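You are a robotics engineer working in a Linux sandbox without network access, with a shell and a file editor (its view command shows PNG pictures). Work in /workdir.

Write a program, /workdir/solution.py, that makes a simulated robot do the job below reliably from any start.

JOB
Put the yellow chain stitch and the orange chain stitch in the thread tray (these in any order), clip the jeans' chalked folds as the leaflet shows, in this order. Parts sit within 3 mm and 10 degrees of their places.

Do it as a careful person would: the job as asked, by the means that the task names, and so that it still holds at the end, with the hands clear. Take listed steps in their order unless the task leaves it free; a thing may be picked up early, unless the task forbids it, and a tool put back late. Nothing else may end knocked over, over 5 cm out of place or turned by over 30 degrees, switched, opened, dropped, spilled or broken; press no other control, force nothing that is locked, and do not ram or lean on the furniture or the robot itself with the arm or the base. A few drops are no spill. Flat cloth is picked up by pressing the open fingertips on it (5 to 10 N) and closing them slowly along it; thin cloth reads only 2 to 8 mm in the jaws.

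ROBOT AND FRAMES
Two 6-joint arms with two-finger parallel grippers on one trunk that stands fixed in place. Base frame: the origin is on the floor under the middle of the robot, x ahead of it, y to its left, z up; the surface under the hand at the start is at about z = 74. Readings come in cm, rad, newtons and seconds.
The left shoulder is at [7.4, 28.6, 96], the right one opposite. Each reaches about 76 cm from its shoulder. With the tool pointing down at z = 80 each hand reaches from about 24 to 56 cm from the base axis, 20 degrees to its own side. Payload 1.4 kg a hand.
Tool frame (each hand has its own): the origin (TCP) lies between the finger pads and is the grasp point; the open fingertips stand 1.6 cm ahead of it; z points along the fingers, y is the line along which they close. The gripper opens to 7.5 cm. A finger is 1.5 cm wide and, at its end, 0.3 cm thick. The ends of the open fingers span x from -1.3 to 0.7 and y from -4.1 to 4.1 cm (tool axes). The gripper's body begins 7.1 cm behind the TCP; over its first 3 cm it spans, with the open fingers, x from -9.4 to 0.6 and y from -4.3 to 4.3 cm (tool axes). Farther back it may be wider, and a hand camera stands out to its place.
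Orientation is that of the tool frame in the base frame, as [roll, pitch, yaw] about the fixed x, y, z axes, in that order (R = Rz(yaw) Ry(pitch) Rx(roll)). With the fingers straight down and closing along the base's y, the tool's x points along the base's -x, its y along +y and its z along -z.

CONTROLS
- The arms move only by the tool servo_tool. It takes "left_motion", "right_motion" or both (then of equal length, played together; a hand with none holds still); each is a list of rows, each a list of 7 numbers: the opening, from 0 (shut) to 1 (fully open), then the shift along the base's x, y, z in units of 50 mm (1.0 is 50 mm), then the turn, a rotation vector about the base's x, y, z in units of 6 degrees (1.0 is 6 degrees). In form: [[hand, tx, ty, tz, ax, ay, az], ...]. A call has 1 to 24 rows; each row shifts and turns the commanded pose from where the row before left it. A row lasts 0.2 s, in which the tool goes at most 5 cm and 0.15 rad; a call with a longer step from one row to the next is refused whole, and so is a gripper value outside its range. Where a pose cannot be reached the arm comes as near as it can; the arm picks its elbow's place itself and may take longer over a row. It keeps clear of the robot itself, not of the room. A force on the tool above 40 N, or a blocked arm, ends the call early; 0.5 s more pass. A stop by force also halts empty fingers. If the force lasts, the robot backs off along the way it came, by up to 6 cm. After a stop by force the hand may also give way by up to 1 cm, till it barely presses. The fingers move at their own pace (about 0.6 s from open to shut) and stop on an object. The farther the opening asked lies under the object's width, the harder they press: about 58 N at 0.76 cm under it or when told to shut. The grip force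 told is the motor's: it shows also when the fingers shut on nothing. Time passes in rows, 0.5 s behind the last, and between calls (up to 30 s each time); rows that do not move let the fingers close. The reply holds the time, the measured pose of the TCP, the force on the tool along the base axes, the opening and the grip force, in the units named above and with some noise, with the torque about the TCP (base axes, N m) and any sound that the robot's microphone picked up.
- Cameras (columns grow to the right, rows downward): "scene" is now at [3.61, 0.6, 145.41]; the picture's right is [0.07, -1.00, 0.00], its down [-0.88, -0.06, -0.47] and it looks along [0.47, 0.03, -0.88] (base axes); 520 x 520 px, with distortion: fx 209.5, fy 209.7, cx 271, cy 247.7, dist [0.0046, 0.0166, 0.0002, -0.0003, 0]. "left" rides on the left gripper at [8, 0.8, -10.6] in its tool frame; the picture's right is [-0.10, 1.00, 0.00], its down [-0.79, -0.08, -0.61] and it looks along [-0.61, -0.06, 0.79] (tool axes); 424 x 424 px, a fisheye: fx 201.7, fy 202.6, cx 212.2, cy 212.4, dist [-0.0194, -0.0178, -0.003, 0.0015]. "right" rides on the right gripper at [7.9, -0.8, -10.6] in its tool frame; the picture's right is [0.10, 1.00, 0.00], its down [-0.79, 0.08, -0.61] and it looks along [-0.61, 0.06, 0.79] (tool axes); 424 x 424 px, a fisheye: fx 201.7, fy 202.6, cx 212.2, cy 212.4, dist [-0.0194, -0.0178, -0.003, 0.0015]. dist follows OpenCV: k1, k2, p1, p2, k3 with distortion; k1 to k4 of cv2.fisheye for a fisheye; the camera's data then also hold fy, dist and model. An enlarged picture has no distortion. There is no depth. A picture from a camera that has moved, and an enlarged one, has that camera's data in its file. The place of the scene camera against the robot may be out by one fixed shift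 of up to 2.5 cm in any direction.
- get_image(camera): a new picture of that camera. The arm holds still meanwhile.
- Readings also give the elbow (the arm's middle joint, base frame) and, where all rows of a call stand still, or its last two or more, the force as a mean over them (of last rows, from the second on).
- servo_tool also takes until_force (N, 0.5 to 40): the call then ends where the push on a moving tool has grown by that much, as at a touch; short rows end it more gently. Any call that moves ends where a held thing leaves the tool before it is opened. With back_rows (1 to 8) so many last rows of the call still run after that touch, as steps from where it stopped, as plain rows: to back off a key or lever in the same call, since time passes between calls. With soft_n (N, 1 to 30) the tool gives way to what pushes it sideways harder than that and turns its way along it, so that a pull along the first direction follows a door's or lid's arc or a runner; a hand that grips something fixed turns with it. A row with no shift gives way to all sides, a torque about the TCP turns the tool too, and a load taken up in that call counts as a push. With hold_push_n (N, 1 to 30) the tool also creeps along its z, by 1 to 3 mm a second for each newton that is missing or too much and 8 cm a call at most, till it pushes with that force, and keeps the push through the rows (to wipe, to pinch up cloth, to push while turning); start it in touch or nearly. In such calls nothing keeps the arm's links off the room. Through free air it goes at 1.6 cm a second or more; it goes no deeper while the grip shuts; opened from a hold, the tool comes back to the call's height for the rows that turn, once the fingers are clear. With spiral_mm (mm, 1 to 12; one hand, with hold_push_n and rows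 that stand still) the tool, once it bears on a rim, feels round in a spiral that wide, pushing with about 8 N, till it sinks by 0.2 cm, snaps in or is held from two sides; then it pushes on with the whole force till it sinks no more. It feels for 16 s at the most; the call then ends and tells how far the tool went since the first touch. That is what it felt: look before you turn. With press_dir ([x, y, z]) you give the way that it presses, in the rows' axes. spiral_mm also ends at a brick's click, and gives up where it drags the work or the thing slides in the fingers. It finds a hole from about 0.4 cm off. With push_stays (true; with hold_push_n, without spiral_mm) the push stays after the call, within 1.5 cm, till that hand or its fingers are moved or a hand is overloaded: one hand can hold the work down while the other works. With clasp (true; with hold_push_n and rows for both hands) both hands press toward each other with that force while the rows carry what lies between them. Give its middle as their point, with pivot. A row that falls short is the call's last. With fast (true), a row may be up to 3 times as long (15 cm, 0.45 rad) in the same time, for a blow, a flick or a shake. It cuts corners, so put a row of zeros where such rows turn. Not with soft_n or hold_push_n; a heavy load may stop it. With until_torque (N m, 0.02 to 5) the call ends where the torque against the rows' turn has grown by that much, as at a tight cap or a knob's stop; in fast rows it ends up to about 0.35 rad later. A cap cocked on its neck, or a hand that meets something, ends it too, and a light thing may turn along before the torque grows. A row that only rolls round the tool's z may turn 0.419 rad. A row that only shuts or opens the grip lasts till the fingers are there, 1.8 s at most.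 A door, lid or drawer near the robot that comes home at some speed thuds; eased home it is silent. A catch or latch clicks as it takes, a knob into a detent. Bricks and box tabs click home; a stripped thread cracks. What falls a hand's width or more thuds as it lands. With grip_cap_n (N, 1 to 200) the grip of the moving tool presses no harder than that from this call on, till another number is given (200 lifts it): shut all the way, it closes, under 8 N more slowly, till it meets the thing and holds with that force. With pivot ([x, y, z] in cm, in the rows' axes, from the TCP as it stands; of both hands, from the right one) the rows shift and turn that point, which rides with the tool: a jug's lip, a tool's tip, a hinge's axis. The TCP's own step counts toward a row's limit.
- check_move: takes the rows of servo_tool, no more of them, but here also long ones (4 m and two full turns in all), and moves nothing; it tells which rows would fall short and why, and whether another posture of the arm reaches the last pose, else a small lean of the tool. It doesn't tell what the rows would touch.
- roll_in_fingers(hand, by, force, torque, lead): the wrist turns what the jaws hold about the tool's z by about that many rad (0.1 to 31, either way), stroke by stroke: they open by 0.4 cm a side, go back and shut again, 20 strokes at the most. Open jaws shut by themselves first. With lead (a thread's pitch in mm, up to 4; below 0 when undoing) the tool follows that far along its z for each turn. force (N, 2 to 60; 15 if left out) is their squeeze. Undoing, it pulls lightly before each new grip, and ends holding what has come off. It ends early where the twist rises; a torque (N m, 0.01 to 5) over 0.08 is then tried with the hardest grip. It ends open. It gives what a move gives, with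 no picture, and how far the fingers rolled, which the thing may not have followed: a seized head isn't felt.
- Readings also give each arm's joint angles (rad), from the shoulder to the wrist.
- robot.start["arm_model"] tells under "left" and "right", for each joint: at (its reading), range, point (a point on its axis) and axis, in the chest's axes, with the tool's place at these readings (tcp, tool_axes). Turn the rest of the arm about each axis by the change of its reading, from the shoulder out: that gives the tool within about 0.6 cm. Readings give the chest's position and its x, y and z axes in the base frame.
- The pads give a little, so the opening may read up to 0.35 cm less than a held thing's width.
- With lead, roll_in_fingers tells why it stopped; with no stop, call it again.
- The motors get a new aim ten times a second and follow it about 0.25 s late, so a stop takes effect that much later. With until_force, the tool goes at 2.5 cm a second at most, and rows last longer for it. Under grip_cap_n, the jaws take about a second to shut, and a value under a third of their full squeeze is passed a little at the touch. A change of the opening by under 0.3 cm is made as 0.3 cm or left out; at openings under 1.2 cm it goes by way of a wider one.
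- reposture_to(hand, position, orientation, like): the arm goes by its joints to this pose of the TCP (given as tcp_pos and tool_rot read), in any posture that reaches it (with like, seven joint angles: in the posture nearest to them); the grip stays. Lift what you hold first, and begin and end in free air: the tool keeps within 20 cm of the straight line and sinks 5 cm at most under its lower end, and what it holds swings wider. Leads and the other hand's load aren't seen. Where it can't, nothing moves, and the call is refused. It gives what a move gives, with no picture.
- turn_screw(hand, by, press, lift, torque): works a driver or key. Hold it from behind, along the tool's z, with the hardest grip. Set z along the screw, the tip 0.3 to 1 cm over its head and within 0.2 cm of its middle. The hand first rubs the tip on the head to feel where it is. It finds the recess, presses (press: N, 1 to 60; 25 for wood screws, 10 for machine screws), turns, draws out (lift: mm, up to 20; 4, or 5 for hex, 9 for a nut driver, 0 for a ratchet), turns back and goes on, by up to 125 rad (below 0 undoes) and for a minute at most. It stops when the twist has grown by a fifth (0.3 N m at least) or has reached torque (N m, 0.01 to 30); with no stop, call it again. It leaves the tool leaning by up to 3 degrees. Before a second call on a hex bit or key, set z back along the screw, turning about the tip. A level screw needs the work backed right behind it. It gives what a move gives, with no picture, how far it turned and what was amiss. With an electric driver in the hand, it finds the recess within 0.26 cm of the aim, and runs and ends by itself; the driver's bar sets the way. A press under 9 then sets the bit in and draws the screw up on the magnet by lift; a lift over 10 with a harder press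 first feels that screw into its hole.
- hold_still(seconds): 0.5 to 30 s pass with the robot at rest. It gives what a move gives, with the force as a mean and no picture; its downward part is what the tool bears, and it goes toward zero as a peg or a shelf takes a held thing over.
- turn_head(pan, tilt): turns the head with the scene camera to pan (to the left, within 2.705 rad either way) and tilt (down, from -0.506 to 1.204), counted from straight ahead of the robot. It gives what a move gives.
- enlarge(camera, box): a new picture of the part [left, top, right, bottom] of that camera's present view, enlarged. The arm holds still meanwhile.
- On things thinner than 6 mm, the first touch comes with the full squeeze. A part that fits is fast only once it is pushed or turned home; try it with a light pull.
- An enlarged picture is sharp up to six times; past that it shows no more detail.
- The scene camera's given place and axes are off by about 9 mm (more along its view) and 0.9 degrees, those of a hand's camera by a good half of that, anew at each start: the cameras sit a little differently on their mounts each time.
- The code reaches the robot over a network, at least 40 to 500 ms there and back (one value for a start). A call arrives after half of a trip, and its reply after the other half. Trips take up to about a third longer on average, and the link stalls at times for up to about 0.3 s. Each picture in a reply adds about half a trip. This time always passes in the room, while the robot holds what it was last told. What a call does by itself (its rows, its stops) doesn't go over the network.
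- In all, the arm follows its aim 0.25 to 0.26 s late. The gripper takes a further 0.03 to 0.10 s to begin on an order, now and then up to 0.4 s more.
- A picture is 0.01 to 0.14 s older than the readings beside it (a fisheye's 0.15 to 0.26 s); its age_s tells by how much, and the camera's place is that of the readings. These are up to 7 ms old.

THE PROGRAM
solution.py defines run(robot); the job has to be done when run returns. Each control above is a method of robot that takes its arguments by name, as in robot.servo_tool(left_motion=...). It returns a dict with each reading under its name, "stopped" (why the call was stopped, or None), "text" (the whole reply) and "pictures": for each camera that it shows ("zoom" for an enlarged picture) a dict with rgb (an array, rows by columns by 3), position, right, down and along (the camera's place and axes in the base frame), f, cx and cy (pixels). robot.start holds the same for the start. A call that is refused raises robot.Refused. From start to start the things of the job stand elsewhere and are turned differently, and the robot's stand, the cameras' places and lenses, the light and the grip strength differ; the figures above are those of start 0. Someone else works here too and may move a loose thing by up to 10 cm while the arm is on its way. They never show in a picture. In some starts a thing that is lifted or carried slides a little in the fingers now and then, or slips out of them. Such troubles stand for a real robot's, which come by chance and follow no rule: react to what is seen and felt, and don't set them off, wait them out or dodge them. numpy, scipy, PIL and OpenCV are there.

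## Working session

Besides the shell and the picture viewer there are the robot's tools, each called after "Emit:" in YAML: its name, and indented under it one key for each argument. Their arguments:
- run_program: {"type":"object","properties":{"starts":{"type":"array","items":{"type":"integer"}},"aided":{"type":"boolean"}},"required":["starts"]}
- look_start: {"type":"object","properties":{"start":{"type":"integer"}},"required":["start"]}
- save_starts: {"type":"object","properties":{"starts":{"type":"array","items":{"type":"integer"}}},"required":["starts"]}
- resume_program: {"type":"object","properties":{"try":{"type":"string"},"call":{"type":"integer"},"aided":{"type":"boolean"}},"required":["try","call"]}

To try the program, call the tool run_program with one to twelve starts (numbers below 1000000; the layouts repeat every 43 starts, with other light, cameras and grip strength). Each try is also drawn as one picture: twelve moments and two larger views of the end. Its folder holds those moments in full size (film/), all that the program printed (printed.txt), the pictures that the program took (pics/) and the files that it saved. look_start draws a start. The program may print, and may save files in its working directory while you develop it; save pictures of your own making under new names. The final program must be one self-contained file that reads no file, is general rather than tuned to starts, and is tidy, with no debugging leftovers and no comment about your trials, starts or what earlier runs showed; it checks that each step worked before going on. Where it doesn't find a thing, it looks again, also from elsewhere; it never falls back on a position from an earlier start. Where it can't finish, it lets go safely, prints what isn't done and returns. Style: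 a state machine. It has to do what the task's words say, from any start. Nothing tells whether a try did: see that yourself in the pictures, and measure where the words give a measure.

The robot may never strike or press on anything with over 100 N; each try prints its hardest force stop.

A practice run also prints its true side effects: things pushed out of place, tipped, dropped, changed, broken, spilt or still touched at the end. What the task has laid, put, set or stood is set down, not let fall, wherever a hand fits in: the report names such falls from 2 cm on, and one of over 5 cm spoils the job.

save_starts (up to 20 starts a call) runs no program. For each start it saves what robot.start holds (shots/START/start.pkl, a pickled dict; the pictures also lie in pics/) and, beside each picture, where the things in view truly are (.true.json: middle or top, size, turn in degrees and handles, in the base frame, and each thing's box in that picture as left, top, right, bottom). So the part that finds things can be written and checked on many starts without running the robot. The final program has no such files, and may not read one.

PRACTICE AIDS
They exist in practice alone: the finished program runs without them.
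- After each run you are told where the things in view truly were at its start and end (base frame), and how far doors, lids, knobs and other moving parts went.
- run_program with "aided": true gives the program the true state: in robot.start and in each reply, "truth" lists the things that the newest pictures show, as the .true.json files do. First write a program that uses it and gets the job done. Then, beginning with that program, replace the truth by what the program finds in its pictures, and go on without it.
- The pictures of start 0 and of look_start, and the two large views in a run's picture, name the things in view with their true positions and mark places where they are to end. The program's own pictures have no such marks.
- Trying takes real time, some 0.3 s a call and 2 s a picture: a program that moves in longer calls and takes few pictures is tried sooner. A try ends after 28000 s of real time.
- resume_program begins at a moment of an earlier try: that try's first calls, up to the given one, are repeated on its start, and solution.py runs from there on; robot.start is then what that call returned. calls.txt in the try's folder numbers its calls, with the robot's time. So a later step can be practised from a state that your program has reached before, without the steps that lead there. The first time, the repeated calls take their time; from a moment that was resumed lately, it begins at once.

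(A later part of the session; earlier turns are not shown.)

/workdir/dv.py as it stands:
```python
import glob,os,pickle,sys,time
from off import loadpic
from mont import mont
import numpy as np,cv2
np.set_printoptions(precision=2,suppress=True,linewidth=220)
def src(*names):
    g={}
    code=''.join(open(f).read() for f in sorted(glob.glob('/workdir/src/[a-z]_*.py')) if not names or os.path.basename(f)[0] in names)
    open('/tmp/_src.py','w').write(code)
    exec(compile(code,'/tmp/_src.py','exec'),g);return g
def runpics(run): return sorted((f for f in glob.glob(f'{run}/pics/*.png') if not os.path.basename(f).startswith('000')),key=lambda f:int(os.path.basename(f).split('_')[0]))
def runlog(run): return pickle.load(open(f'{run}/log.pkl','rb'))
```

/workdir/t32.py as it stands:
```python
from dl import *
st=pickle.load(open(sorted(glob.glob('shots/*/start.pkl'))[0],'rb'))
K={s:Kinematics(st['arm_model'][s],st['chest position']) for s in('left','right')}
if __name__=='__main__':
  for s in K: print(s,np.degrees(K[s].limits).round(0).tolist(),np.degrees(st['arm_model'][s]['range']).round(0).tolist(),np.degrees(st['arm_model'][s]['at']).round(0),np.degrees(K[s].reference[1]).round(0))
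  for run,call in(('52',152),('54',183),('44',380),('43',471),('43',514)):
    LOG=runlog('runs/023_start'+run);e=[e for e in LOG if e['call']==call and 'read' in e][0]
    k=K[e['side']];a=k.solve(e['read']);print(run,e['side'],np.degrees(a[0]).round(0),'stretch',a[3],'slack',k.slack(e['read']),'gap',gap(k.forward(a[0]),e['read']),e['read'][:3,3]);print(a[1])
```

```bash
cd /workdir && cat src/i_job.py
```

```text
# ---------------------------------------------------------------- the job

class Stuck(Exception):
    """A step has been tried too often."""


class Job:
    """The state machine. Each state is a method that returns the next state."""
    THREAD_VIEWS = ((False, (0, 16), -85, 10, 25), (True, (0, -1), -85, 0, 26), (True, (0, 1), 80, 0, 26))
    SWEEP = ((0, -28), (-10, -38), (10, -38), (-12, -20), (12, -20), (0, -48), (0, -8), (0, 8), (0, 24), (-18, 0))

    def __init__(self, robot):
        self.station = Station(robot)
        self.mishaps = (Blocked, robot.Refused, np.linalg.LinAlgError)
        self.tries = Counter()
        self.clean_looks = 0                      # views in a row that showed no thread outside the tray
        self.filled_tray = None                   # where the tray was when the threads were seen in it
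        self.marks = [(colour, mark) for colour, marks in MARKS.items() for mark in marks]
        self.placed = {}                          # the clips that were seen to sit right, by their mark's number
        self.unseen = []                          # the clips that have not been seen from close by yet
        self.grasp = self.strand = self.clip = self.planner = self.held = self.goal = None
        self.doubted = np.zeros(3)                # where a clip was last missed; one found there again is trusted
        self.holding = None                       # 'thread' or 'clip' while a hand holds one

    def run(self):
        state = self.survey
        while state:
            try:
                state = state()
            except self.mishaps:
                state = self.recover
            except Stuck as trouble:
                print('Stopping:', trouble)
                state = self.give_up
        self.report()

    def count(self, what, most):
        """Count one more try of something and return how many went before."""
        if self.tries[what] >= most:
            raise Stuck(f'could not {what}')
        self.tries[what] += 1
        return self.tries[what] - 1

    def threads_done(self):
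        return self.filled_tray is self.station.tray

    def report(self):
        if not self.threads_done():
            print('Not done: the chain stitches are not both in the thread tray.')
        for number, (colour, mark) in enumerate(self.marks):
            if number not in self.placed:
                print(f'Not done: no {colour} clip sits right at the mark at x = {mark[0]:.1f}, y = {mark[1]:.1f} cm.')

    # ---- getting started

    def survey(self):
        """Find the board with the scene camera, and calibrate both arms on it."""
        station = self.station
        station.clips, self.placed, self.unseen = [], {}, []
        if not station.find_board(self.count('find the board', 8)):
            return self.survey
        if not all(station.calibrate(arm) for arm in (station.right, station.left)):
            return self.survey
        return self.find_thread

    # ---- the threads

    def find_thread(self):
        """Look over the seam's end, the tray and their surroundings. Thread outside the tray is to be taken next."""
        station = self.station
        self.count('get the threads into the tray', 40)
        if station.unlocated > 3:
            return self.survey
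        at_tray, (x, y), *direction = self.THREAD_VIEWS[self.clean_looks]
        middle = apply(station.tray if at_tray else np.eye(4), [(x, y, MAT_Z)])[0]
        arm = station.visit(station.left, middle, *direction)
        whole, *views = station.look(arm, *(middle + corners((9, 9, 0)) + (x, 0, 0) for x in (-7.5, 7.5)))
        station.find_tray(whole)
        strands = find_strands([view.without([clip.corners(0.3) for clip in station.clips]) for view in views],
                               station.terrain())
        stray = [strand for strand in strands if (~in_tray(strand, station.tray)).sum() > 1]
        if stray:
            self.strand, self.clean_looks = min(stray, key=lambda strand: from_seam(strand).min()), 0
            return self.reach_thread
        self.clean_looks = (self.clean_looks + 1) % len(self.THREAD_VIEWS)
        if self.clean_looks:
            return self.find_thread
        self.filled_tray = station.tray
        return self.find_clips

    def is_sewn(self):
        return from_seam(self.strand).min() < 3.5

    def reach_thread(self):
        """Hover over the thread and make sure that it is still there."""
        station, strand, arm = self.station, self.strand, self.station.left
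        wanted = from_seam(strand) > from_seam(strand).max() - 3 if self.is_sewn() else ~in_tray(strand, station.tray)
        self.grasp = thread_grasp(arm, strand, wanted, station.terrain())
        if not np.isfinite(self.grasp.cost):
            self.count('reach a thread', 4)
            return self.find_thread
        arm.opening = THREAD_OPENING
        station.go(arm, raised(self.grasp.tool, HOVER))
        pinch = strand[length(strand - apply(self.grasp.tool, [PINCH])).argmin()]
        view = station.look(arm, pinch + corners((3, 3, 0)))[1]
        return self.pinch_thread if shows_thread(view, pinch) else self.find_thread

    def pinch_thread(self):
        arm, tool = self.grasp.arm, self.grasp.tool
        arm.glide(tool, pace=0.7)
        arm.settle(tool)
        if self.station.terrain().clearance(tool, FINGERTIPS, 0) < 0.3:
            arm.shift(-0.6 * UP)                  # the fingertips must bear on the ground to get under a thread
        arm.grip(0, grip_cap_n=200)
        self.holding = 'thread'
        return self.pull_thread if self.is_sewn() else self.lift_thread

    def pull_thread(self):
        """Draw the thread out along its seam."""
        arm, tool = self.grasp.arm, self.grasp.tool
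        end = np.array([0, SEAM_END + THREAD_LENGTH + 2.3, 80.5])
        start = np.r_[tool[:2, 3], end[2]]
        heading = np.degrees(np.arctan2(-tool[1, 0], -tool[0, 0]))
        arm.glide(rigid(tool[:3, :3], start + 2 * (end - start) / length(end - start)), arm.leaning(end, heading), pace=0.8)
        return self.lift_thread

    def laying_path(self):
        """Tool poses from high over one end of the tray to low over the other, with the thread trailing behind."""
        arm, tool, tray = self.grasp.arm, self.grasp.tool, self.station.tray
        near = self.strand[length(self.strand - tool[:3, 3]) < 5]
        side = -np.sign(dot(near.mean(0) - apply(tool, [PINCH])[0], tool[:3, 0] * (1, 1, 0)))
        lane = self.tries['lay the threads'] % 2
        profile = ((5.5, 102), (5.5, 96), (1.5, 88), (-4, 81), (-8.5, 78.2), (-8.5, TRAY_FLOOR + 2))
        return [arm.leaning(point, np.degrees(np.arctan2(tray[1, 0], tray[0, 0])))
                for point in apply(tray, [(side * x, lane, z) for x, z in profile])]

    def lift_thread(self):
        """Lift the thread until it hangs still over the tray, and make sure that the tray is still there."""
        station, arm, tray = self.station, self.grasp.arm, self.station.tray
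        self.count('lay the threads', 16)
        top = self.laying_path()[0]
        arm.glide(raised(arm.pose(), min(6, top[2, 3] - arm.pose()[2, 3])), top, pace=1.2)
        arm.rest(4.0)
        station.find_tray(station.look(arm)[0])
        return self.lay_thread if station.tray is tray else self.lift_thread

    def lay_thread(self):
        arm, path = self.grasp.arm, self.laying_path()
        arm.glide(*path[1:], pace=0.7)
        arm.grip(THREAD_OPENING + 1)
        self.holding = None
        arm.glide(raised(path[-1], 6))
        return self.find_thread

    # ---- finding the clips

    def next_mark(self):
        return next((number for number in range(len(self.marks)) if number not in self.placed), None)

    def seat(self, number):
        """The pose of a clip that sits right at a mark."""
        colour, (x, y) = self.marks[number]
        return rigid(turn(UP * np.pi / 2), (x, y, JEANS_Z + CLIP_SIZE[colour][2] / 2))

    def loose(self, colour):
        return [clip for clip in self.station.clips if clip.colour == colour and clip not in self.placed.values()]

    def finder(self, views, clip):
        return ClipFinder(views, clip.colour, self.station.terrain(), self.station.others(clip))

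    def forget(self, clip):
        self.station.clips = self.station.others(clip)
        self.unseen = [other for other in self.unseen if other is not clip]
        self.placed = {number: other for number, other in self.placed.items() if other is not clip}

    def add_missing(self, views):
        """Search the views for as many clips as are not accounted for."""
        station = self.station
        for colour, marks in MARKS.items():
            missing = len(marks) - sum(clip.colour == colour for clip in station.clips)
            found = ClipFinder(views, colour, station.terrain(), station.clips).all(PLACES, missing) if missing else []
            station.clips += found
            self.unseen += found

    def find_clips(self):
        """Bring the list of clips up to date from the scene camera."""
        station = self.station
        self.count('find the clips', 40)
        station.overview()
        for clip in list(station.clips):
            if self.finder(station.overviews, clip).refine(clip.pose, SLIDE * 0.3)[1].match < 0.5:
                self.forget(clip)
        self.add_missing(station.overviews)
        return self.inspect_clips

    def sweep(self):
        """Search one more part of the table for a missing clip, with a hand's camera."""
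        station = self.station
        attempt = self.count('find a missing clip', 2 * len(self.SWEEP))
        point = np.array([*self.SWEEP[attempt % len(self.SWEEP)], MAT_Z])
        arm = station.visit(station.right if point[1] < 5 else station.left, point, (-20, 40)[attempt >= len(self.SWEEP)], 15, 28)
        self.add_missing(station.look(arm, point + corners((13, 13, 0)))[1:])
        return self.inspect_clips

    def inspect_clips(self):
        """Look from close by at the clips that were only seen from afar."""
        station = self.station
        if not self.unseen:
            return self.choose_clip
        self.count('inspect the clips', 60)
        group = sorted(self.unseen, key=lambda clip: length(clip.position - self.unseen[0].position))[:2]
        group = [clip for clip in group if length(clip.position - group[0].position) < 7]
        middle = np.mean([clip.position for clip in group], 0)
        arm = station.visit(station.right if middle[1] < 5 else station.left, middle, 30, 15, 20)
        views = station.look(arm, *(clip.position + corners((3.5, 3.5, 1)) for clip in group))
        for clip, view in zip(group, views[1:]):
            places = clip.position[:2] + lattice(*[np.linspace(-2, 2, 11)] * 2)
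            found = self.finder([view], clip).best(places)
            if found and length(found.position - clip.position) > 0.3 or found and found.match < 0.85:
                both = self.finder([view, *station.overviews], clip).best(places)
                found = both if both and both.match > 0.75 else found
            if found:
                clip.pose = found.pose
                self.unseen.remove(clip)
            else:
                self.forget(clip)
        return self.inspect_clips

    # ---- placing a clip

    def choose_clip(self):
        """Choose the clip for the next mark, and the hand and grip to take it with."""
        station, number = self.station, self.next_mark()
        if station.unlocated > 5:
            return self.survey
        if not self.threads_done():
            return self.find_thread
        if number is None:
            return self.final_check
        seat, clips = self.seat(number), self.loose(self.marks[number][0])
        if not clips:
            return self.sweep if self.count('look for a missing clip', 60) % 3 else self.find_clips
        self.count(f'clip mark {number + 1}', 12)
        in_the_way = [clip for clip in clips if length((clip.position - seat[:3, 3])[:2]) < 2.5]
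        planners = {clip: Planner(station.arms, clip, seat, station.terrain(clip))
                    for clip in in_the_way or ([self.clip] if self.clip in clips else clips)}
        grasps = {clip: planner.pick(clip.pose) for clip, planner in planners.items()}
        if min(grasp.cost for grasp in grasps.values()) > 6:
            for clip, planner in planners.items():
                planner.include_rests()
                grasps[clip] = planner.pick(clip.pose)
        self.clip = min(grasps, key=lambda clip: grasps[clip].cost)
        self.grasp, self.planner = grasps[self.clip], planners[self.clip]
        if np.isfinite(self.grasp.cost):
            return self.reach_clip
        for clip in planners:
            self.forget(clip)
        return self.find_clips

    def reach_clip(self):
        """Hover over the clip and make sure that it is still there."""
        station, clip, (arm, tool, width, _) = self.station, self.clip, self.grasp
        arm.opening = width + JAW_ROOM
        station.go(arm, raised(tool, HOVER))
        view = station.look(arm, clip.position + corners((3, 3, 1)))[1]
        found = self.finder([view], clip).refine(clip.pose, SLIDE)[1]
        step = gap(found.pose, clip.pose)
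        if found.match > 0.55 and length(step[3:]) < 0.3:
            if length(step[:3]) > 0.3:
                self.grasp, clip.pose = self.grasp._replace(tool=found.pose @ inverse(clip.pose) @ tool), found.pose
        elif length(clip.position - self.doubted) > 0.3:
            self.doubted = clip.position
            self.forget(clip)
            return self.find_clips
        return self.grip_clip

    def grip_clip(self):
        """Close the fingers on the clip, and check by their width that they hold it as planned."""
        clip, (arm, tool, width, _) = self.clip, self.grasp
        arm.glide(raised(tool, HOVER), tool, pace=0.8)
        arm.settle(tool)
        arm.grip(0, grip_cap_n=30)
        self.forget(clip)
        held, felt, other_width = inverse(arm.pose()) @ clip.pose, arm.width() + PAD_GIVE, clip.size[:2].sum() - width
        if width < 2 and abs(felt - width) > abs(felt - other_width) + 0.06:
            held, width = held @ planar((0, 0, np.pi / 2)), other_width
        if abs(felt - width) > 0.28:
            return self.let_go
        self.held, self.grasp, self.holding = squared_up(held), self.grasp._replace(width=width), 'clip'
        return self.carry_clip

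    def load(self):
        return apply(self.held, corners(self.clip.size / 2))

    def carry_clip(self):
        """Carry the clip to just over its mark, or over a rest on the way there."""
        arm = self.grasp.arm
        self.count(f'carry a clip to mark {self.next_mark() + 1}', 20)
        self.goal = self.planner.place(arm, self.held, self.grasp.width)
        if self.goal is None:
            return self.let_go
        sunk = -self.station.terrain().clearance(self.goal, lattice(*np.linspace(-0.5, 0.5, 3) * self.clip.size[:, None]), 0.25)
        self.station.go(arm, raised(self.goal @ inverse(self.held), 0.6 + max(sunk, 0.4)), self.load())
        return self.feed_clip

    def sight_load(self):
        """See exactly where the hand is and how the clip sits in it. Tells whether it sits about as it did."""
        station, arm, clip = self.station, self.grasp.arm, self.clip
        clip.pose = arm.pose() @ self.held
        region = clip.position + corners((2.5, 2.5, 2))
        views = [station.look(arm, region, held=clip)[1], station.look_past(arm, region)]
        if not self.has_clip():
            raise Blocked('the clip has left the fingers')
        clip.pose = arm.pose() @ self.held
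        found = refit_held(views, arm.pose(), clip, station.terrain(), station.clips)
        self.held, slip = inverse(arm.pose()) @ found.pose, gap(found.pose, clip.pose)
        return length(slip[:3]) < 0.7 and length(slip[3:]) < 0.2

    def has_clip(self):
        return self.holding == 'clip' and self.grasp.arm.width() > 0.6

    def lower(self, height):
        """Bring the clip down to height over its goal. Tells whether it got there, rather than being held up."""
        arm, tool = self.grasp.arm, raised(self.goal @ inverse(self.held), height)
        foot = apply(inverse(tool), [(*self.goal[:2, 3], JEANS_Z + height)])[0]
        if length(arm.miss(tool, foot)[:2]) > 0.25 or length(gap(tool, arm.pose())[3:]) > 0.05:
            arm.settle(raised(tool, -arm.miss(tool, foot)[2]), foot)
        for _ in range(10):
            x, y, z = arm.miss(tool, foot)
            if z > -0.12 or arm.lead()[2] < -1.0:
                break
            arm.shift(np.array([0.8 * x, 0.8 * y, max(z, -0.6 if height else -0.35)]))
        return z > -0.4

    def feed_clip(self):
        """Lower the clip until its jaws are over the fold."""
        if self.sight_load() and self.lower(0.6):
            return self.set_clip
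        self.grasp.arm.glide(raised(self.grasp.arm.pose(), 2))
        return self.carry_clip

    def at_mark(self):
        return length(self.goal[:3, 3] - self.seat(self.next_mark())[:3, 3]) < 0.5

    def set_clip(self):
        """Aim once more and set the clip down. At a mark it is pressed home."""
        arm = self.grasp.arm
        if not self.sight_load():
            return self.carry_clip
        self.lower(0)
        for _ in range(4 if self.at_mark() else 1):
            if arm.lead()[2] > -0.8:
                arm.shift(-UP * (0.9 if self.at_mark() else 0.3))
        arm.shift(-0.7 * arm.lead()[2] * UP)
        return self.release_clip

    def release_clip(self):
        arm, clip = self.grasp.arm, self.clip
        arm.grip(self.grasp.width + JAW_ROOM)
        self.holding, clip.pose = None, self.goal
        self.station.clips.append(clip)
        arm.glide(raised(arm.pose(), HOVER + 1), pace=0.8)
        return self.check_clip

    def sits_right(self, pose, number, tolerance):
        seat = self.seat(number)
        error = min((gap(pose, place) for place in (seat, seat @ HALF_TURN)), key=lambda step: length(step[3:]))
        return (np.abs(error[:3]) < (0.3, tolerance, 0.3)).all() and length(error[3:]) < 0.13

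    def check_clip(self):
        """See the clip with the hand's camera and the scene's. It counts as placed only if it sits right at its mark."""
        station, clip, number = self.station, self.clip, self.next_mark()
        views = station.look(self.grasp.arm, clip.position + corners((2.5, 2.5, 2)))[1:]
        station.overview()
        found = self.finder(views + station.overviews, clip).refine(clip.pose, ANY_WAY * 0.3)[1]
        if found.match < 0.7:
            self.forget(clip)
            return self.find_clips
        clip.pose = found.pose
        if self.sits_right(clip.pose, number, 0.15 if self.tries[f'clip mark {number + 1}'] < 5 else 0.24):
            self.placed[number] = clip
        return self.choose_clip

    # ---- ending, and getting out of trouble

    def final_check(self):
        """With the hands clear, see that all is still in its place."""
        station = self.station
        station.overview()
        for number, clip in list(self.placed.items()):
            found = self.finder(station.overviews, clip).refine(clip.pose, SLIDE[1:2])[1]
            if found.match < 0.55 or not self.sits_right(found.pose, number, 0.28):
                self.forget(clip)
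        return None if self.next_mark() is None and self.threads_done() else self.find_clips

    def put_down(self):
        """Lower whatever the hand holds onto what lies under it, open the fingers and rise."""
        arm = self.grasp.arm
        if self.holding == 'thread' or self.has_clip():
            points = np.vstack([arm.hull(arm.width() + JAW_ROOM), *([self.load()] if self.has_clip() else [])])
            arm.glide(raised(arm.pose(), min(0, 0.1 - self.station.terrain().clearance(arm.pose(), points, 0))))
        if arm.opening == 0:
            arm.grip(min(arm.width() + JAW_ROOM, FULL_OPENING))
        self.holding = None
        arm.glide(raised(arm.pose(), HOVER + 1))

    def let_go(self):
        self.put_down()
        return self.find_clips if self.threads_done() else self.find_thread

    def recover(self):
        """After a move that was stopped, or a load that was lost: get clear, then go on or look afresh."""
        self.count('move freely', 20)
        if self.has_clip():
            self.grasp.arm.glide(raised(self.grasp.arm.pose(), 2))
            return self.carry_clip
        if self.holding == 'thread':
            return self.lift_thread
        return self.let_go if self.grasp and not self.grasp.arm.parked else self.survey

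    def give_up(self):
        try:
            if self.holding:
                self.put_down()
            self.station.park(*self.station.arms)
        except self.mishaps:
            print('A hand could not be moved clear.')


def run(robot):
    Job(robot).run()
```

```bash
cd /workdir && ls runs | tail -20; cat summ.py; cat t35.py; cat dl.py; cat ed.py; d=$(ls -d runs/024*start12*); ls $d; grep -n "CHECK" $d/log.txt | cut -c1-200 | head -30
```

```text
023_start47
023_start48
023_start49
023_start50
023_start51
023_start52
023_start53
023_start54
024_start12
024_start13
024_start14
024_start15
024_start16
024_start17
024_start43
024_start44
024_start52
024_start54
025_start12
025_start17
import sys,re,glob
for d in sys.argv[1:]:
    L=[l for l in open(d+'/log.txt') if l[0].isdigit()]
    S=[l.split()[1] for l in L if re.match(r'\d+ [a-z_]+ t=',l)]
    n=lambda s:S.count(s)
    print(d,'thr',n('pinch_thread'),'/',n('find_thread'),'grips',n('grip_clip'),'checks',n('check_clip'),'finds',n('find_clips'),'sweep',n('sweep'),'surv',n('survey'),'letgo',n('let_go'),'rec',n('recover'),'FAILED',sum('FAILED' in l for l in L),'trays',sum(l.split()[1]=='tray' for l in L),L[-1].strip())
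    for i,l in enumerate(L):
        if 'EXC' in l or ('hover' in l and 'find_clips' in L[i+1]) or (l.split()[1]=='tray' and int(l.split()[0])>20): print('    ',l.strip()[:130])
from t32 import *
import sys
M=pickle.load(open(sys.argv[1]+'/moves.pkl','rb'));a,b=map(int,sys.argv[2:4]);prev={}
np.set_printoptions(precision=2,suppress=True,linewidth=220,formatter={'float':lambda x:'%5.2f'%x})
for m in M:
    k=K[m['side']];qc,qr=(np.degrees(k.solve(m[n])[0]) for n in('command','read'))
    p=prev.get(m['side'],(qc,qr));prev[m['side']]=(qc,qr)
    if a<=m['call']<=b: print(m['call'],m['state'][:5],m['side'][0],'%2d'%m['n'],'dcmd',np.clip(qc-p[0],-9,9),'dq',np.clip(qr-p[1],-9,9),'lead',qc-qr,'xyz',m['true'][:3,3],gap(m['command'],m['read'])[:3])
from dv import *
globals().update(src())
def load(run):
    P=runpics(run);LOG=pickle.load(open(run+'/log.pkl','rb'))
    def views(e):
        V=[View(loadpic(P[n]),e['pose']) for n in e['n']]
        if 'w' in e:
            for v in V: v.hide_hand(e['w'],e['eye'])
        return V
    return LOG,views
def ortho(v,x0,x1,y0,y1,z,res):
    X=lattice(np.arange(x1,x0,-res),np.arange(y1,y0,-res),(z,)).reshape(len(np.arange(x1,x0,-res)),-1,3)
    return np.clip(sample(v.rgb,v.project(X.reshape(-1,3))).reshape(X.shape)[...,::-1],0,255).astype(np.uint8).copy()
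def pics(run,ns,out='m1.png',cols=4,scale=1):
    P=runpics(run);mont([P[n] for n in ns],out,cols,scale)
def ed(f,*pairs):
    f='/workdir/src/'+f;s=open(f).read()
    for a,b in zip(pairs[::2],pairs[1::2]):
        assert s.count(a)==1,(s.count(a),a)
        s=s.replace(a,b)
    open(f,'w').write(s)
def between(f,a,b,new):
    f='/workdir/src/'+f;s=open(f).read();assert s.count(a)==1,a
    i=s.index(a);j=s.index(b,i+1) if b else len(s)
    open(f,'w').write(s[:i]+new+s[j:])
calls.txt
film
film.png
log.pkl
log.txt
pics
printed.txt
solution.py
104:184   CHECK red [ 0.03 12.05 79.94] S-88/2 m0.94 placed 1 TRUE [ 0. 12. 80.] yaw -90 tilt 0
125:225   CHECK red [ 0.03  7.97 80.  ] S90/1 m0.93 placed 1 TRUE [ 0.  8. 80.] yaw 90 tilt 0
146:261   CHECK red [ 0.06  7.68 79.96] S94/1 m0.96 placed 2 TRUE [ 0.1  7.7 80. ] yaw 90 tilt 0
167:295   CHECK red [-10.94 -12.87  79.95] S90/1 m0.97 placed 2 TRUE [-11.  -12.9  80. ] yaw 90 tilt 1
188:331   CHECK red [ 0.09  3.55 79.96] S92/1 m0.97 placed 3 TRUE [ 0.1  3.5 80. ] yaw 90 tilt 0
209:371   CHECK red [ 0.05 -0.48 79.98] S-88/1 m0.94 placed 3 TRUE [ 0.  -0.5 80. ] yaw -90 tilt 0
230:405   CHECK red [ 0.05 -0.73 79.97] S-88/0 m0.98 placed 4 TRUE [ 0.  -0.8 80. ] yaw -90 tilt 0
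251:442   CHECK red [ 0.05 -4.73 79.97] S91/0 m0.96 placed 5 TRUE [ 0.1 -4.7 80. ] yaw 90 tilt 0
272:478   CHECK green [ 8.16 12.39 79.64] S89/11 m0.70 placed 5 TRUE [ 8.1 12.4 79.5] yaw 93 tilt 0
306:551   CHECK green [ 7.93 12.22 79.85] S92/14 m0.78 placed 5 TRUE [ 7.9 12.3 79.5] yaw 90 tilt 0
327:592   CHECK green [ 7.91 12.32 79.75] S91/13 m0.76 placed 5 TRUE [ 7.9 12.4 79.5] yaw 91 tilt 0
348:635   CHECK green [ 7.99 12.24 79.68] S90/12 m0.75 placed 5 TRUE [ 7.9 12.2 79.5] yaw 91 tilt 0
369:674   CHECK green [ 7.91 12.2  79.8 ] S90/15 m0.78 placed 5 TRUE [ 8.  12.3 79.5] yaw 89 tilt 0
390:717   CHECK green [ 8.02 12.35 79.71] S90/14 m0.79 placed 5 TRUE [ 8.  12.4 79.5] yaw 90 tilt 0
411:758   CHECK green [ 8.   12.32 79.72] S90/14 m0.80 placed 5 TRUE [ 7.9 12.3 79.5] yaw 89 tilt 0
432:802   CHECK green [ 8.   12.32 79.66] S90/13 m0.77 placed 5 TRUE [ 7.9 12.3 79.5] yaw 91 tilt 0
453:842   CHECK green [ 8.   12.25 79.74] S90/13 m0.80 placed 5 TRUE [ 7.9 12.3 79.5] yaw 89 tilt 0
474:883   CHECK green [ 7.87 12.15 79.9 ] S91/14 m0.78 placed 5 TRUE [ 7.9 12.2 79.5] yaw 91 tilt 0
495:921   CHECK green [ 7.95 12.24 79.87] S90/12 m0.80 placed 5 TRUE [ 8.  12.3 79.5] yaw 90 tilt 0
516:959   CHECK green [ 7.99 12.29 79.75] S91/13 m0.80 placed 5 TRUE [ 8.  12.3 79.5] yaw 89 tilt 0
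```

```bash
cd /workdir && d=$(ls -d runs/024*start12*); sed -n 250,330p $d/log.txt | cut -c1-200; d=runs/025_start12; grep -n "" $d/log.txt | awk -F: '$2+0>=440 && $2+0<=500' | cut -c1-180 | head -70
```

```text
442   overview [165, 166, 167]
442   CHECK red [ 0.05 -4.73 79.97] S91/0 m0.96 placed 5 TRUE [ 0.1 -4.7 80. ] yaw 90 tilt 0
442 choose_clip t=670
442   grasp left [ -9.97 -28.55  78.35] h-61 t30 w 1.3 cost 4.2 cpu 0.2
442 reach_clip t=670
447   look left pics [168, 169] OK pred [-0.    0.09  0.01  0.09 -0.23  0.12] tries 1
447   hover green [ -9.68 -28.91  76.7 ] S29/0 m0.93 TRUE [ -9.7 -29.   76.7] yaw 29 tilt 0
447 grip_clip t=682
450   grip 0 -> 1.25 [-10.   -28.57  78.11] h-62 t30
450 carry_clip t=688
452   goal green [ 7.8 12.2 79.5] S90/0 m1.00
452 feed_clip t=696
455   look left pics [170, 171] OK pred [-0.06 -0.11  0.04 -0.02 -0.01 -0.18] tries 1
456   held [0.27 0.   1.37] change [ 0.01 -0.    0.09  0.02  1.92  0.01] green [ 7.59 11.96 81.1 ] S89/2 m0.99 TRUE [ 7.7 12.  81. ] yaw 89 tilt 0
461 set_clip t=703
464   look left pics [173, 174] OK pred [ 0.06  0.09  0.04  0.04 -0.05  0.17] tries 1
465   held [-0.1   0.    1.31] change [ 0.26  0.    0.26  0.01 -2.75  0.02] green [ 8.57 12.21 80.25] S90/6 m0.55 TRUE [ 8.5 12.2 80. ] yaw 90 tilt 5
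469 release_clip t=710
470   grip 2.7 -> 2.76 [ 4.69 12.46 80.8 ] h0 t27
471 check_clip t=713
474   look left pics [176, 177] OK pred [-0.02 -0.01 -0.04 -0.08  0.01 -0.03] tries 1
478   overview [178, 179, 180]
478   CHECK green [ 8.16 12.39 79.64] S89/11 m0.70 placed 5 TRUE [ 8.1 12.4 79.5] yaw 93 tilt 0
478 choose_clip t=719
478   grasp left [ 7.6  12.36 81.29] h-2 t29 w 1.3 cost 3.7 cpu 0.1
478 reach_clip t=719
482   look left pics [181, 182] OK pred [ 0.09 -0.06  0.32  0.06  0.6   0.36] tries 3
482   hover green [ 8.23 12.34 79.64] S91/11 m0.83 TRUE [ 8.1 12.4 79.5] yaw 93 tilt 0
482 grip_clip t=727
487   grip 0 -> 1.25 [ 7.65 12.39 81.44] h-2 t29
487 carry_clip t=735
488   goal green [ 7.8 12.2 79.5] S90/0 m1.00
488 feed_clip t=738
492   look left pics [183, 184] OK pred [-0.04 -0.07 -0.05  0.05 -0.01 -0.24] tries 1
493   held [0.48 0.   1.65] change [-0.11 -0.    0.15  0.05  5.4   0.04] green [ 7.72 12.01 81.43] S89/5 m0.93 TRUE [ 7.9 12.1 81.2] yaw 88 tilt 10
501 set_clip t=750
504   look left pics [186, 187] OK pred [-0.02  0.01 -0.01 -0.01 -0.15  0.08] tries 1
505   held [ 0.3  -0.    1.49] change [ 0.09  0.    0.22  0.   -2.05  0.01] green [ 8.07 12.21 80.36] S90/3 m0.83 TRUE [ 8.2 12.3 80. ] yaw 89 tilt 5
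517   EXC Blocked('the hand stayed behind')
517 recover t=764
518 carry_clip t=766
520   EXC Blocked('the hand stayed behind')
520 recover t=769
521 carry_clip t=771
522   goal green [ 7.8 12.2 79.5] S90/0 m1.00
522 feed_clip t=773
525   look left pics [189, 190] OK pred [ 0.01  0.07 -0.01 -0.06 -0.01  0.02] tries 1
526   held [0.45 0.   1.52] change [-0.12  0.   -0.09  0.01  4.62  0.01] green [ 7.62 12.2  81.33] S90/5 m0.96 TRUE [ 7.9 12.3 81. ] yaw 89 tilt 6
533 set_clip t=783
536   look left pics [192, 193] OK pred [-0.    0.06 -0.01 -0.06 -0.06 -0.03] tries 1
537   held [0.02 0.   1.26] change [ 0.27  0.    0.42  0.01 -2.27  0.  ] green [ 7.97 12.24 80.41] S90/2 m0.73 TRUE [ 8.  12.3 79.7] yaw 90 tilt 2
542 release_clip t=790
543   grip 2.7 -> 2.73 [ 7.01 12.19 80.97] h0 t27
544 check_clip t=794
547   look left pics [195, 196] OK pred [ 0.17 -0.35  0.3   0.41  0.88  0.57] tries 3
551   overview [197, 198, 199]
551   CHECK green [ 7.93 12.22 79.85] S92/14 m0.78 placed 5 TRUE [ 7.9 12.3 79.5] yaw 90 tilt 0
551 choose_clip t=801
551   grasp left [ 7.3  12.12 81.47] h1 t31 w 1.3 cost 3.7 cpu 0.1
551 reach_clip t=801
555   look left pics [200, 201] OK pred [ 0.    0.04  0.05  0.03 -0.08  0.  ] tries 1
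555   hover green [ 7.96 12.14 79.85] S89/14 m0.71 TRUE [ 7.9 12.3 79.5] yaw 90 tilt 0
555 grip_clip t=809
557   grip 0 -> 1.25 [ 7.43 12.13 81.29] h0 t32
557 carry_clip t=813
558   goal green [ 7.8 12.2 79.5] S90/0 m1.00
558 feed_clip t=816
561   look left pics [202, 203] OK pred [-0.05 -0.05 -0.04 -0.01 -0.08 -0.18] tries 1
562   held [0.44 0.   1.4 ] change [-0.14  0.    0.06  0.03  5.81  0.03] green [ 7.61 11.98 81.36] S90/5 m0.94 TRUE [ 7.9 12.1 81. ] yaw 89 tilt 13
569 set_clip t=826
572   look left pics [205, 206] OK pred [-0.04 -0.03 -0.03 -0.1  -0.12 -0.01] tries 1
573   held [0.14 0.   1.15] change [ 0.17  0.    0.35 -0.   -1.38  0.  ] green [ 8.02 12.2  80.36] S90/1 m0.76 TRUE [ 8.2 12.3 79.7] yaw 89 tilt 8
583 release_clip t=838
584   grip 2.7 -> 2.73 [ 6.32 12.33 80.96] h-0 t25
585 check_clip t=841
588   look left pics [208, 209] FAILED pred [0. 0. 0. 0. 0. 0.] tries 7
592   overview [210, 211, 212]
592   CHECK green [ 7.91 12.32 79.75] S91/13 m0.76 placed 5 TRUE [ 7.9 12.4 79.5] yaw 91 tilt 0
592 choose_clip t=849
592   grasp left [ 7.29 12.26 81.38] h-0 t31 w 1.3 cost 3.7 cpu 0.1
592 reach_clip t=849
329:440   grip 2.7 -> 2.73 [ 7.57  7.24 81.42] h-0 t38
330:441 check_clip t=691
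331:444   look left pics [163, 164] OK pred [-0.03 -0.05 -0.02  0.01  0.06 -0.02] tries 1
332:448   overview [165, 166, 167]
333:448   CHECK green [ 7.89  7.31 79.44] S92/1 m0.94 placed 7 TRUE [ 7.9  7.3 79.5] yaw 90 tilt 0
334:448 choose_clip t=698
335:448   grasp left [-14.18 -34.12  78.3 ] h-31 t36 w 1.1 cost 4.6 cpu 0.1
336:448 reach_clip t=698
337:454   look left pics [168, 169] OK pred [ 0.01  0.09 -0.08  0.15 -0.11  0.11] tries 1
338:454   hover green [-13.77 -34.36  76.7 ] S147/0 m0.94 TRUE [-13.7 -34.5  76.7] yaw -34 tilt 0
339:454 grip_clip t=712
340:456     shift [-0.16  0.24 -0.33] -> [-14.14 -33.96  77.82] lead [-0.21  0.07  0.16] F [4.3, -10.9, -1.4] w 2.42
341:457     shift [-0.04 -0.14  0.41] -> [-14.28 -34.02  77.96] lead [-0.11 -0.01  0.43] F [0.7, 0.1, -0.8] w 2.42
342:458     shift [ 0.08 -0.09  0.29] -> [-14.26 -34.04  78.18] lead [-0.05 -0.07  0.5 ] F [0.0, -0.6, -1.0] w 2.42
343:459   grip 0 -> 1.07 [-14.25 -34.08  78.42] h-31 t36
344:459 carry_clip t=720
345:461   goal green [-7.8 12.2 79.5] S90/0 m1.00
346:461 feed_clip t=729
347:465   look left pics [170, 171] OK pred [ 0.05 -0.02  0.    0.12  0.1  -0.06] tries 1
348:466   held [0.45 0.   1.79] change [ 0.   -0.05  0.01 -0.8  -0.    0.  ] green [-7.56 12.11 81.49] S90/1 m0.95 TRUE [-7.6 12.1 81.5] yaw -89 tilt 0
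349:467     shift [-0.2  0.1  0. ] -> [-7.92 12.88 82.97] lead [0.16 0.01 0.25] F [1.3, -0.1, -0.2] w 1.07
350:468     shift [0.13 0.03 0.2 ] -> [-7.91 12.98 83.1 ] lead [ 0.29 -0.07  0.32] F [0.7, 0.4, -0.3] w 1.07
351:469     shift [ 0.13 -0.06  0.09] -> [-7.64 12.92 83.32] lead [ 0.14 -0.05  0.19] F [-1.3, -1.0, 0.0] w 1.07
352:470     shift [-0.12 -0.   -0.1 ] -> [-7.61 12.91 83.31] lead [-0.   -0.06  0.1 ] F [0.0, 0.3, 0.3] w 1.07
353:471     shift [-0.14  0.01 -0.6 ] -> [-7.73 12.9  82.95] lead [-0.02 -0.04 -0.14] F [0.1, 0.1, 0.7] w 1.07
354:472     shift [-0.05  0.02 -0.6 ] -> [-7.87 12.89 82.37] lead [ 0.08 -0.01 -0.15] F [0.7, -0.5, 0.0] w 1.07
355:473     shift [ 0.06  0.03 -0.56] -> [-7.77 12.9  81.72] lead [ 0.04  0.01 -0.06] F [0.4, 0.3, 0.6] w 1.07
356:473 set_clip t=739
357:476   look left pics [173, 174] OK pred [ 0.01  0.04 -0.01  0.03  0.07 -0.03] tries 1
358:477   held [0.45 0.   1.81] change [-0.   -0.01 -0.01  0.06 -0.   -0.  ] green [-7.77 12.23 79.99] S90/1 m0.94 TRUE [-7.8 12.2 80. ] yaw -90 tilt 0
359:478     shift [-0.02  0.   -0.35] -> [-7.83 12.93 81.36] lead [0.05 0.01 0.  ] F [1.1, 0.1, 1.3] w 1.07
360:479     shift [ 0.03  0.01 -0.14] -> [-7.8  12.91 81.19] lead [0.05 0.04 0.03] F [0.2, 0.1, 0.4] w 1.07
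361:480     shift [-0.  -0.  -0.9] -> [-7.75 12.91 81.11] lead [ 0.    0.03 -0.79] F [0.2, 0.8, 5.8] w 1.07
362:481     shift [-0.  -0.  -0.9] -> [-7.75 12.87 81.05] lead [ 0.    0.07 -1.62] F [-2.9, 1.8, 9.0] w 1.07
363:482     shift [0.   0.   1.13] -> [-7.77 12.88 81.15] lead [ 0.02  0.06 -0.6 ] F [-1.3, 0.2, 3.8] w 1.04
364:482 release_clip t=747
365:483   grip 2.5 -> 2.44 [-7.8  12.91 81.04] h-90 t36
366:484 check_clip t=750
367:487   look left pics [176, 177] OK pred [ 0.03  0.09 -0.01  0.08 -0.03  0.14] tries 1
368:492   overview [178, 179, 180]
369:492   CHECK green [-7.72 12.24 79.45] S91/1 m0.91 placed 8 TRUE [-7.7 12.2 79.5] yaw -90 tilt 0
370:492 choose_clip t=760
371:492   grasp right [ -7.38 -43.29  77.4 ] h47 t36 w 1.1 cost 4.7 cpu 0.1
372:492 reach_clip t=760
373:496   look right pics [181, 182] OK pred [-0.07  0.03  0.    0.04  0.17 -0.21] tries 1
374:496   hover green [ -7.02 -42.91  75.8 ] S52/0 m0.95 TRUE [ -6.9 -42.9  75.8] yaw 52 tilt 0
375:496 grip_clip t=767
376:498   grip 0 -> 1.07 [ -7.5  -43.08  77.22] h48 t36
377:498 carry_clip t=771
378:500   goal green [-7.8  7.3 79.5] S90/0 m1.00
379:500 feed_clip t=781
```

```bash
cd /workdir && cat t32.py; cat fake.py | head -60; grep -n "feed_clip\|release_clip" runs/025_start12/log.txt | head -20; python t35.py runs/025_start12 385 445 | cut -c1-230
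```

```text
from dl import *
st=pickle.load(open(sorted(glob.glob('shots/*/start.pkl'))[0],'rb'))
K={s:Kinematics(st['arm_model'][s],st['chest position']) for s in('left','right')}
if __name__=='__main__':
  for s in K: print(s,np.degrees(K[s].limits).round(0).tolist(),np.degrees(st['arm_model'][s]['range']).round(0).tolist(),np.degrees(st['arm_model'][s]['at']).round(0),np.degrees(K[s].reference[1]).round(0))
  for run,call in(('52',152),('54',183),('44',380),('43',471),('43',514)):
    LOG=runlog('runs/023_start'+run);e=[e for e in LOG if e['call']==call and 'read' in e][0]
    k=K[e['side']];a=k.solve(e['read']);print(run,e['side'],np.degrees(a[0]).round(0),'stretch',a[3],'slack',k.slack(e['read']),'gap',gap(k.forward(a[0]),e['read']),e['read'][:3,3]);print(a[1])
from dl import *
st=pickle.load(open('shots/0/start.pkl','rb'))
class R:
    start=st
def fake_arm(LOG,side,call):
    e=[e for e in LOG if e['call']<=call and e.get('side')==side and 'cal' in e][-1]
    a=Arm(R,side);c=a.calibration;c.values,c.stand=e['cal'];c.nominal_eye=nudge(e['eye'],np.zeros(6));c.values=c.values.copy();c.values[18:]=0
    a.command=e['read'];a.sent=[];a.play=lambda cm,**k:a.sent.append(np.array(cm))
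    return a,e
def tdesc(T): return '%s h%.0f t%.0f'%(T[:3,3],np.degrees(np.arctan2(-T[1,0],-T[0,0])),np.degrees(np.arcsin(-T[2,0])))
97:161 feed_clip t=303
113:179 release_clip t=318
129:200 feed_clip t=358
145:218 release_clip t=373
162:238 feed_clip t=420
173:251 release_clip t=429
188:270 feed_clip t=462
202:286 release_clip t=474
217:306 feed_clip t=515
231:322 release_clip t=527
249:344 feed_clip t=566
263:362 release_clip t=581
278:381 feed_clip t=619
294:399 release_clip t=634
311:420 feed_clip t=671
328:439 release_clip t=687
346:461 feed_clip t=729
364:482 release_clip t=747
379:500 feed_clip t=781
392:516 release_clip t=794
386 feed_ l  2 dcmd [ 0.14 -1.47  3.69 -4.82  0.57 -0.02] dq [ 0.07 -0.66  3.51 -4.53  0.49 -0.16] lead [ 0.07 -0.82  0.18 -0.29  0.08  0.13] xyz [ 7.14 12.14 82.09] [ 0.21  0.06  0.66]
387 feed_ l  2 dcmd [ 0.10 -0.08 -1.30  1.37 -0.06  0.09] dq [ 0.02  0.02 -1.47  1.28 -0.04 -0.07] lead [ 0.15 -0.91  0.36 -0.20  0.06  0.28] xyz [ 7.47 12.09 82.69] [ 0.10  0.17  0.63]
388 feed_ l  2 dcmd [ 0.09  0.38  0.82 -1.20 -0.05  0.07] dq [ 0.07 -0.07  0.28 -0.96  0.06  0.02] lead [ 0.16 -0.47  0.90 -0.44 -0.04  0.33] xyz [ 7.71 12.14 82.74] [-0.21  0.20 -0.03]
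389 feed_ l  2 dcmd [-0.01 -0.04  1.56 -1.52  0.01 -0.01] dq [ 0.05  0.05  1.46 -1.33  0.01  0.03] lead [ 0.10 -0.56  1.00 -0.63 -0.04  0.29] xyz [ 7.40 12.24 82.10] [-0.19  0.13  0.02]
390 feed_ l  2 dcmd [-0.05  0.54  0.55 -1.09  0.03 -0.04] dq [ 0.07  0.26  0.80 -1.07 -0.09 -0.04] lead [-0.02 -0.27  0.76 -0.66  0.08  0.29] xyz [ 7.30 12.29 81.60] [-0.12  0.04 -0.08]
391 feed_ l  2 dcmd [-0.07  0.25 -0.12 -0.13  0.04 -0.06] dq [-0.08  0.05 -0.01 -0.04 -0.02  0.03] lead [-0.01 -0.07  0.66 -0.75  0.13  0.20] xyz [ 7.30 12.21 81.57] [-0.07  0.05 -0.18]
392 set_c l  0 dcmd [ 0.01  0.07 -0.66  0.75 -0.13 -0.20] dq [ 0.00  0.00  0.00  0.00  0.00  0.00] lead [ 0.00  0.00  0.00  0.00  0.00  0.00] xyz [ 7.30 12.21 81.57] [ 0.00  0.00  0.00]
396 set_c l  2 dcmd [-0.05  0.58 -0.17 -0.41  0.03 -0.05] dq [-0.09  0.83  0.16 -0.68  0.13 -0.10] lead [ 0.04 -0.24 -0.32  0.26 -0.10  0.06] xyz [ 7.24 12.23 80.90] [ 0.15 -0.01  0.35]
397 set_c l  2 dcmd [ 0.00  0.92  0.62 -1.54  0.00  0.00] dq [ 0.06  0.10  0.08 -0.29 -0.02  0.06] lead [-0.02  0.58  0.21 -0.98 -0.08 -0.01] xyz [ 7.29 12.28 80.82] [ 0.10 -0.06 -0.47]
398 set_c l  2 dcmd [ 0.00  0.97  0.54 -1.51  0.00  0.00] dq [-0.03  0.09 -0.01 -0.08  0.02 -0.03] lead [ 0.01  1.46  0.77 -2.42 -0.10  0.02] xyz [ 7.30 12.25 80.76] [ 0.09 -0.03 -1.31]
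399 set_c l  2 dcmd [ 0.00 -0.99 -0.55  1.54  0.00  0.00] dq [ 0.07 -0.13 -0.04  0.17 -0.04  0.06] lead [-0.06  0.61  0.26 -1.04 -0.06 -0.04] xyz [ 7.30 12.31 80.87] [ 0.09 -0.09 -0.50]
400 relea l  2 dcmd [ 0.00  0.00  0.00  0.00  0.00  0.00] dq [ 0.04 -0.04 -0.13  0.28 -0.03  0.02] lead [-0.10  0.65  0.38 -1.32 -0.02 -0.06] xyz [ 7.28 12.34 80.93] [ 0.11 -0.12 -0.56]
401 relea l  8 dcmd [ 0.08 -4.63 -4.55  9.00  0.03  0.05] dq [-0.05 -3.67 -2.69  6.55  0.09 -0.01] lead [ 0.04 -0.31 -1.47  1.58 -0.08 -0.00] xyz [ 7.05 12.36 84.58] [ 0.23 -0.02  0.86]
403 check l  0 dcmd [ 0.03  0.22  1.58 -1.73 -0.05  0.07] dq [ 0.06 -0.09  0.11 -0.15 -0.13  0.06] lead [ 0.00  0.00  0.00  0.00  0.00  0.00] xyz [ 7.07 12.38 84.62] [ 0.00  0.00  0.00]
406 check l 22 dcmd [ 9.00 -9.00  9.00  9.00 -5.12  7.36] dq [ 9.00 -9.00  9.00  9.00 -4.74  7.12] lead [ 0.36 -0.62  0.86  0.29 -0.38  0.24] xyz [-22.10 31.65 100.88] [-0.46 -0.19 -0.16]
411 reach l 42 dcmd [-9.00  9.00 -9.00 -9.00  5.33 -7.33] dq [-9.00  9.00 -9.00 -9.00  4.82 -7.03] lead [-0.36  0.90 -0.17 -0.53  0.13 -0.06] xyz [-3.76 -27.31 82.52] [-0.23 -0.29 -0.72]
412 reach l  0 dcmd [ 0.36 -0.90  0.17  0.53 -0.13  0.06] dq [ 0.00  0.00  0.00  0.00  0.00  0.00] lead [ 0.00  0.00  0.00  0.00  0.00  0.00] xyz [-3.76 -27.31 82.52] [ 0.00  0.00  0.00]
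415 grip_ l  8 dcmd [-0.45  3.80  2.21 -5.76  0.04 -0.13] dq [-0.63  4.36  1.51 -5.84  0.28 -0.36] lead [ 0.18 -0.56  0.70  0.08 -0.24  0.23] xyz [-3.96 -27.84 78.16] [-0.01  0.25  0.13]
416 grip_ l  2 dcmd [ 0.12 -0.75  1.22 -0.48 -0.07  0.09] dq [ 0.12 -0.04  1.04 -0.38 -0.07  0.08] lead [ 0.18 -1.27  0.88 -0.02 -0.24  0.24] xyz [-4.09 -27.50 77.64] [ 0.09  0.12  0.78]
417 grip_ l  2 dcmd [ 0.03  0.01 -1.33  1.32 -0.02  0.03] dq [ 0.03 -0.02 -1.41  1.08 -0.02 -0.03] lead [ 0.18 -1.24  0.96  0.21 -0.24  0.30] xyz [-3.90 -27.69 78.32] [ 0.00  0.23  0.66]
418 grip_ l  2 dcmd [ 0.00  0.00  0.00  0.00  0.00  0.00] dq [-0.04 -0.07 -0.53  0.01 -0.04  0.34] lead [ 0.22 -1.18  1.49  0.20 -0.20 -0.03] xyz [-3.76 -27.91 78.70] [-0.14  0.45  0.26]
420 carry l 26 dcmd [ 9.00 -9.00  9.00 -9.00  4.03 -4.81] dq [ 9.00 -9.00  9.00 -9.00  4.13 -4.76] lead [ 0.37  0.02 -0.54  0.84 -0.30 -0.09] xyz [ 7.56  7.05 83.17] [ 0.05  0.25  0.13]
421 feed_ l  0 dcmd [-0.38 -0.04  0.58 -0.85  0.30  0.09] dq [-0.00 -0.02  0.03 -0.01  0.00 -0.00] lead [ 0.00  0.00  0.00  0.00  0.00  0.00] xyz [ 7.55  7.05 83.17] [ 0.00  0.00  0.00]
425 feed_ l  2 dcmd [ 0.24 -0.44  0.77 -0.37 -0.14  0.19] dq [ 0.15 -0.04  0.70 -0.27 -0.11  0.06] lead [ 0.09 -0.40  0.07 -0.10 -0.03  0.13] xyz [ 7.35  7.18 82.90] [ 0.10  0.06  0.33]
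426 feed_ l  2 dcmd [ 0.15 -0.14 -0.44  0.56 -0.09  0.12] dq [ 0.09  0.03 -0.17  0.22  0.12 -0.03] lead [ 0.15 -0.57 -0.20  0.25 -0.24  0.28] xyz [ 7.38  7.29 82.93] [ 0.15  0.05  0.57]
427 feed_ l  2 dcmd [ 0.02 -0.09 -0.46  0.55 -0.01  0.02] dq [-0.03 -0.09 -0.34  0.44  0.02 -0.03] lead [ 0.20 -0.57 -0.32  0.36 -0.27  0.33] xyz [ 7.42  7.25 83.13] [ 0.19  0.09  0.62]
428 feed_ l  2 dcmd [ 0.05  0.62  0.42 -1.04 -0.03  0.04] dq [ 0.12  0.09  0.25 -0.78 -0.15  0.08] lead [ 0.12 -0.04 -0.14  0.10 -0.15  0.29] xyz [ 7.57  7.29 83.04] [ 0.07  0.08  0.10]
429 feed_ l  2 dcmd [-0.03  0.38  0.85 -1.22  0.02 -0.02] dq [ 0.05  0.36  0.64 -1.16  0.06  0.07] lead [ 0.04 -0.03  0.07  0.04 -0.19  0.20] xyz [ 7.58  7.35 82.57] [-0.05  0.01 -0.03]
430 feed_ l  2 dcmd [-0.10  0.29  0.73 -1.01  0.06 -0.08] dq [-0.03  0.39  0.40 -0.68 -0.07  0.05] lead [-0.03 -0.12  0.40 -0.29 -0.05  0.07] xyz [ 7.51  7.33 82.13] [-0.10 -0.01 -0.07]
431 set_c l  0 dcmd [ 0.03  0.10 -0.36  0.27  0.05 -0.07] dq [-0.00 -0.02  0.03 -0.01  0.00 -0.00] lead [ 0.00  0.00  0.00  0.00  0.00  0.00] xyz [ 7.50  7.33 82.13] [ 0.00  0.00  0.00]
435 set_c l  2 dcmd [-0.07  0.28  0.40 -0.67  0.04 -0.05] dq [-0.03  0.44  0.17 -0.60  0.02 -0.02] lead [-0.04 -0.16  0.23 -0.07  0.02 -0.03] xyz [ 7.52  7.31 81.76] [-0.07 -0.01  0.02]
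436 set_c l  2 dcmd [-0.04  0.12  0.40 -0.52  0.03 -0.04] dq [-0.10  0.11  0.46 -0.56  0.06 -0.08] lead [ 0.02 -0.15  0.17 -0.02 -0.01  0.02] xyz [ 7.42  7.25 81.50] [-0.05  0.03  0.04]
437 set_c l  2 dcmd [ 0.00  0.98  0.57 -1.55  0.00  0.00] dq [ 0.01  0.16  0.25 -0.77  0.00  0.06] lead [ 0.01  0.67  0.48 -0.80 -0.02 -0.05] xyz [ 7.52  7.24 81.36] [-0.15  0.04 -0.72]
438 set_c l  2 dcmd [ 0.00  1.02  0.50 -1.52  0.00  0.00] dq [ 0.07  0.01  0.08 -0.11 -0.04  0.06] lead [-0.06  1.68  0.89 -2.21  0.03 -0.10] xyz [ 7.52  7.30 81.32] [-0.15 -0.02 -1.58]
439 set_c l  3 dcmd [ 0.00 -1.25 -0.62  1.87  0.00  0.00] dq [-0.04 -0.13 -0.03  0.16  0.03 -0.03] lead [-0.02  0.56  0.30 -0.50 -0.00 -0.07] xyz [ 7.50  7.27 81.42] [-0.13  0.01 -0.57]
440 relea l  2 dcmd [ 0.00  0.00  0.00  0.00  0.00  0.00] dq [-0.01  0.05 -0.00 -0.23 -0.02  0.02] lead [-0.01  0.51  0.30 -0.27  0.02 -0.09] xyz [ 7.57  7.24 81.42] [-0.20  0.04 -0.57]
441 relea l  8 dcmd [ 0.00 -4.73 -4.24  8.42 -0.02  0.09] dq [ 0.08 -3.30 -4.23  8.53 -0.03 -0.00] lead [-0.09 -0.93  0.29 -0.38  0.03  0.00] xyz [ 7.44  7.35 85.20] [ 0.13 -0.11  0.73]
442 check l  0 dcmd [ 0.09  0.95 -0.32  0.39 -0.03  0.00] dq [ 0.00  0.02 -0.03  0.01 -0.00  0.00] lead [ 0.00  0.00  0.00  0.00  0.00  0.00] xyz [ 7.45  7.35 85.20] [ 0.00  0.00  0.00]
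445 check l 23 dcmd [ 9.00 -9.00  9.00  9.00 -9.00  9.00] dq [ 9.00 -9.00  9.00  9.00 -9.00  9.00] lead [ 0.21  0.23  0.73 -0.26 -0.11  0.09] xyz [-22.41 31.46 101.12] [-0.15 -0.01 -0.43]
```

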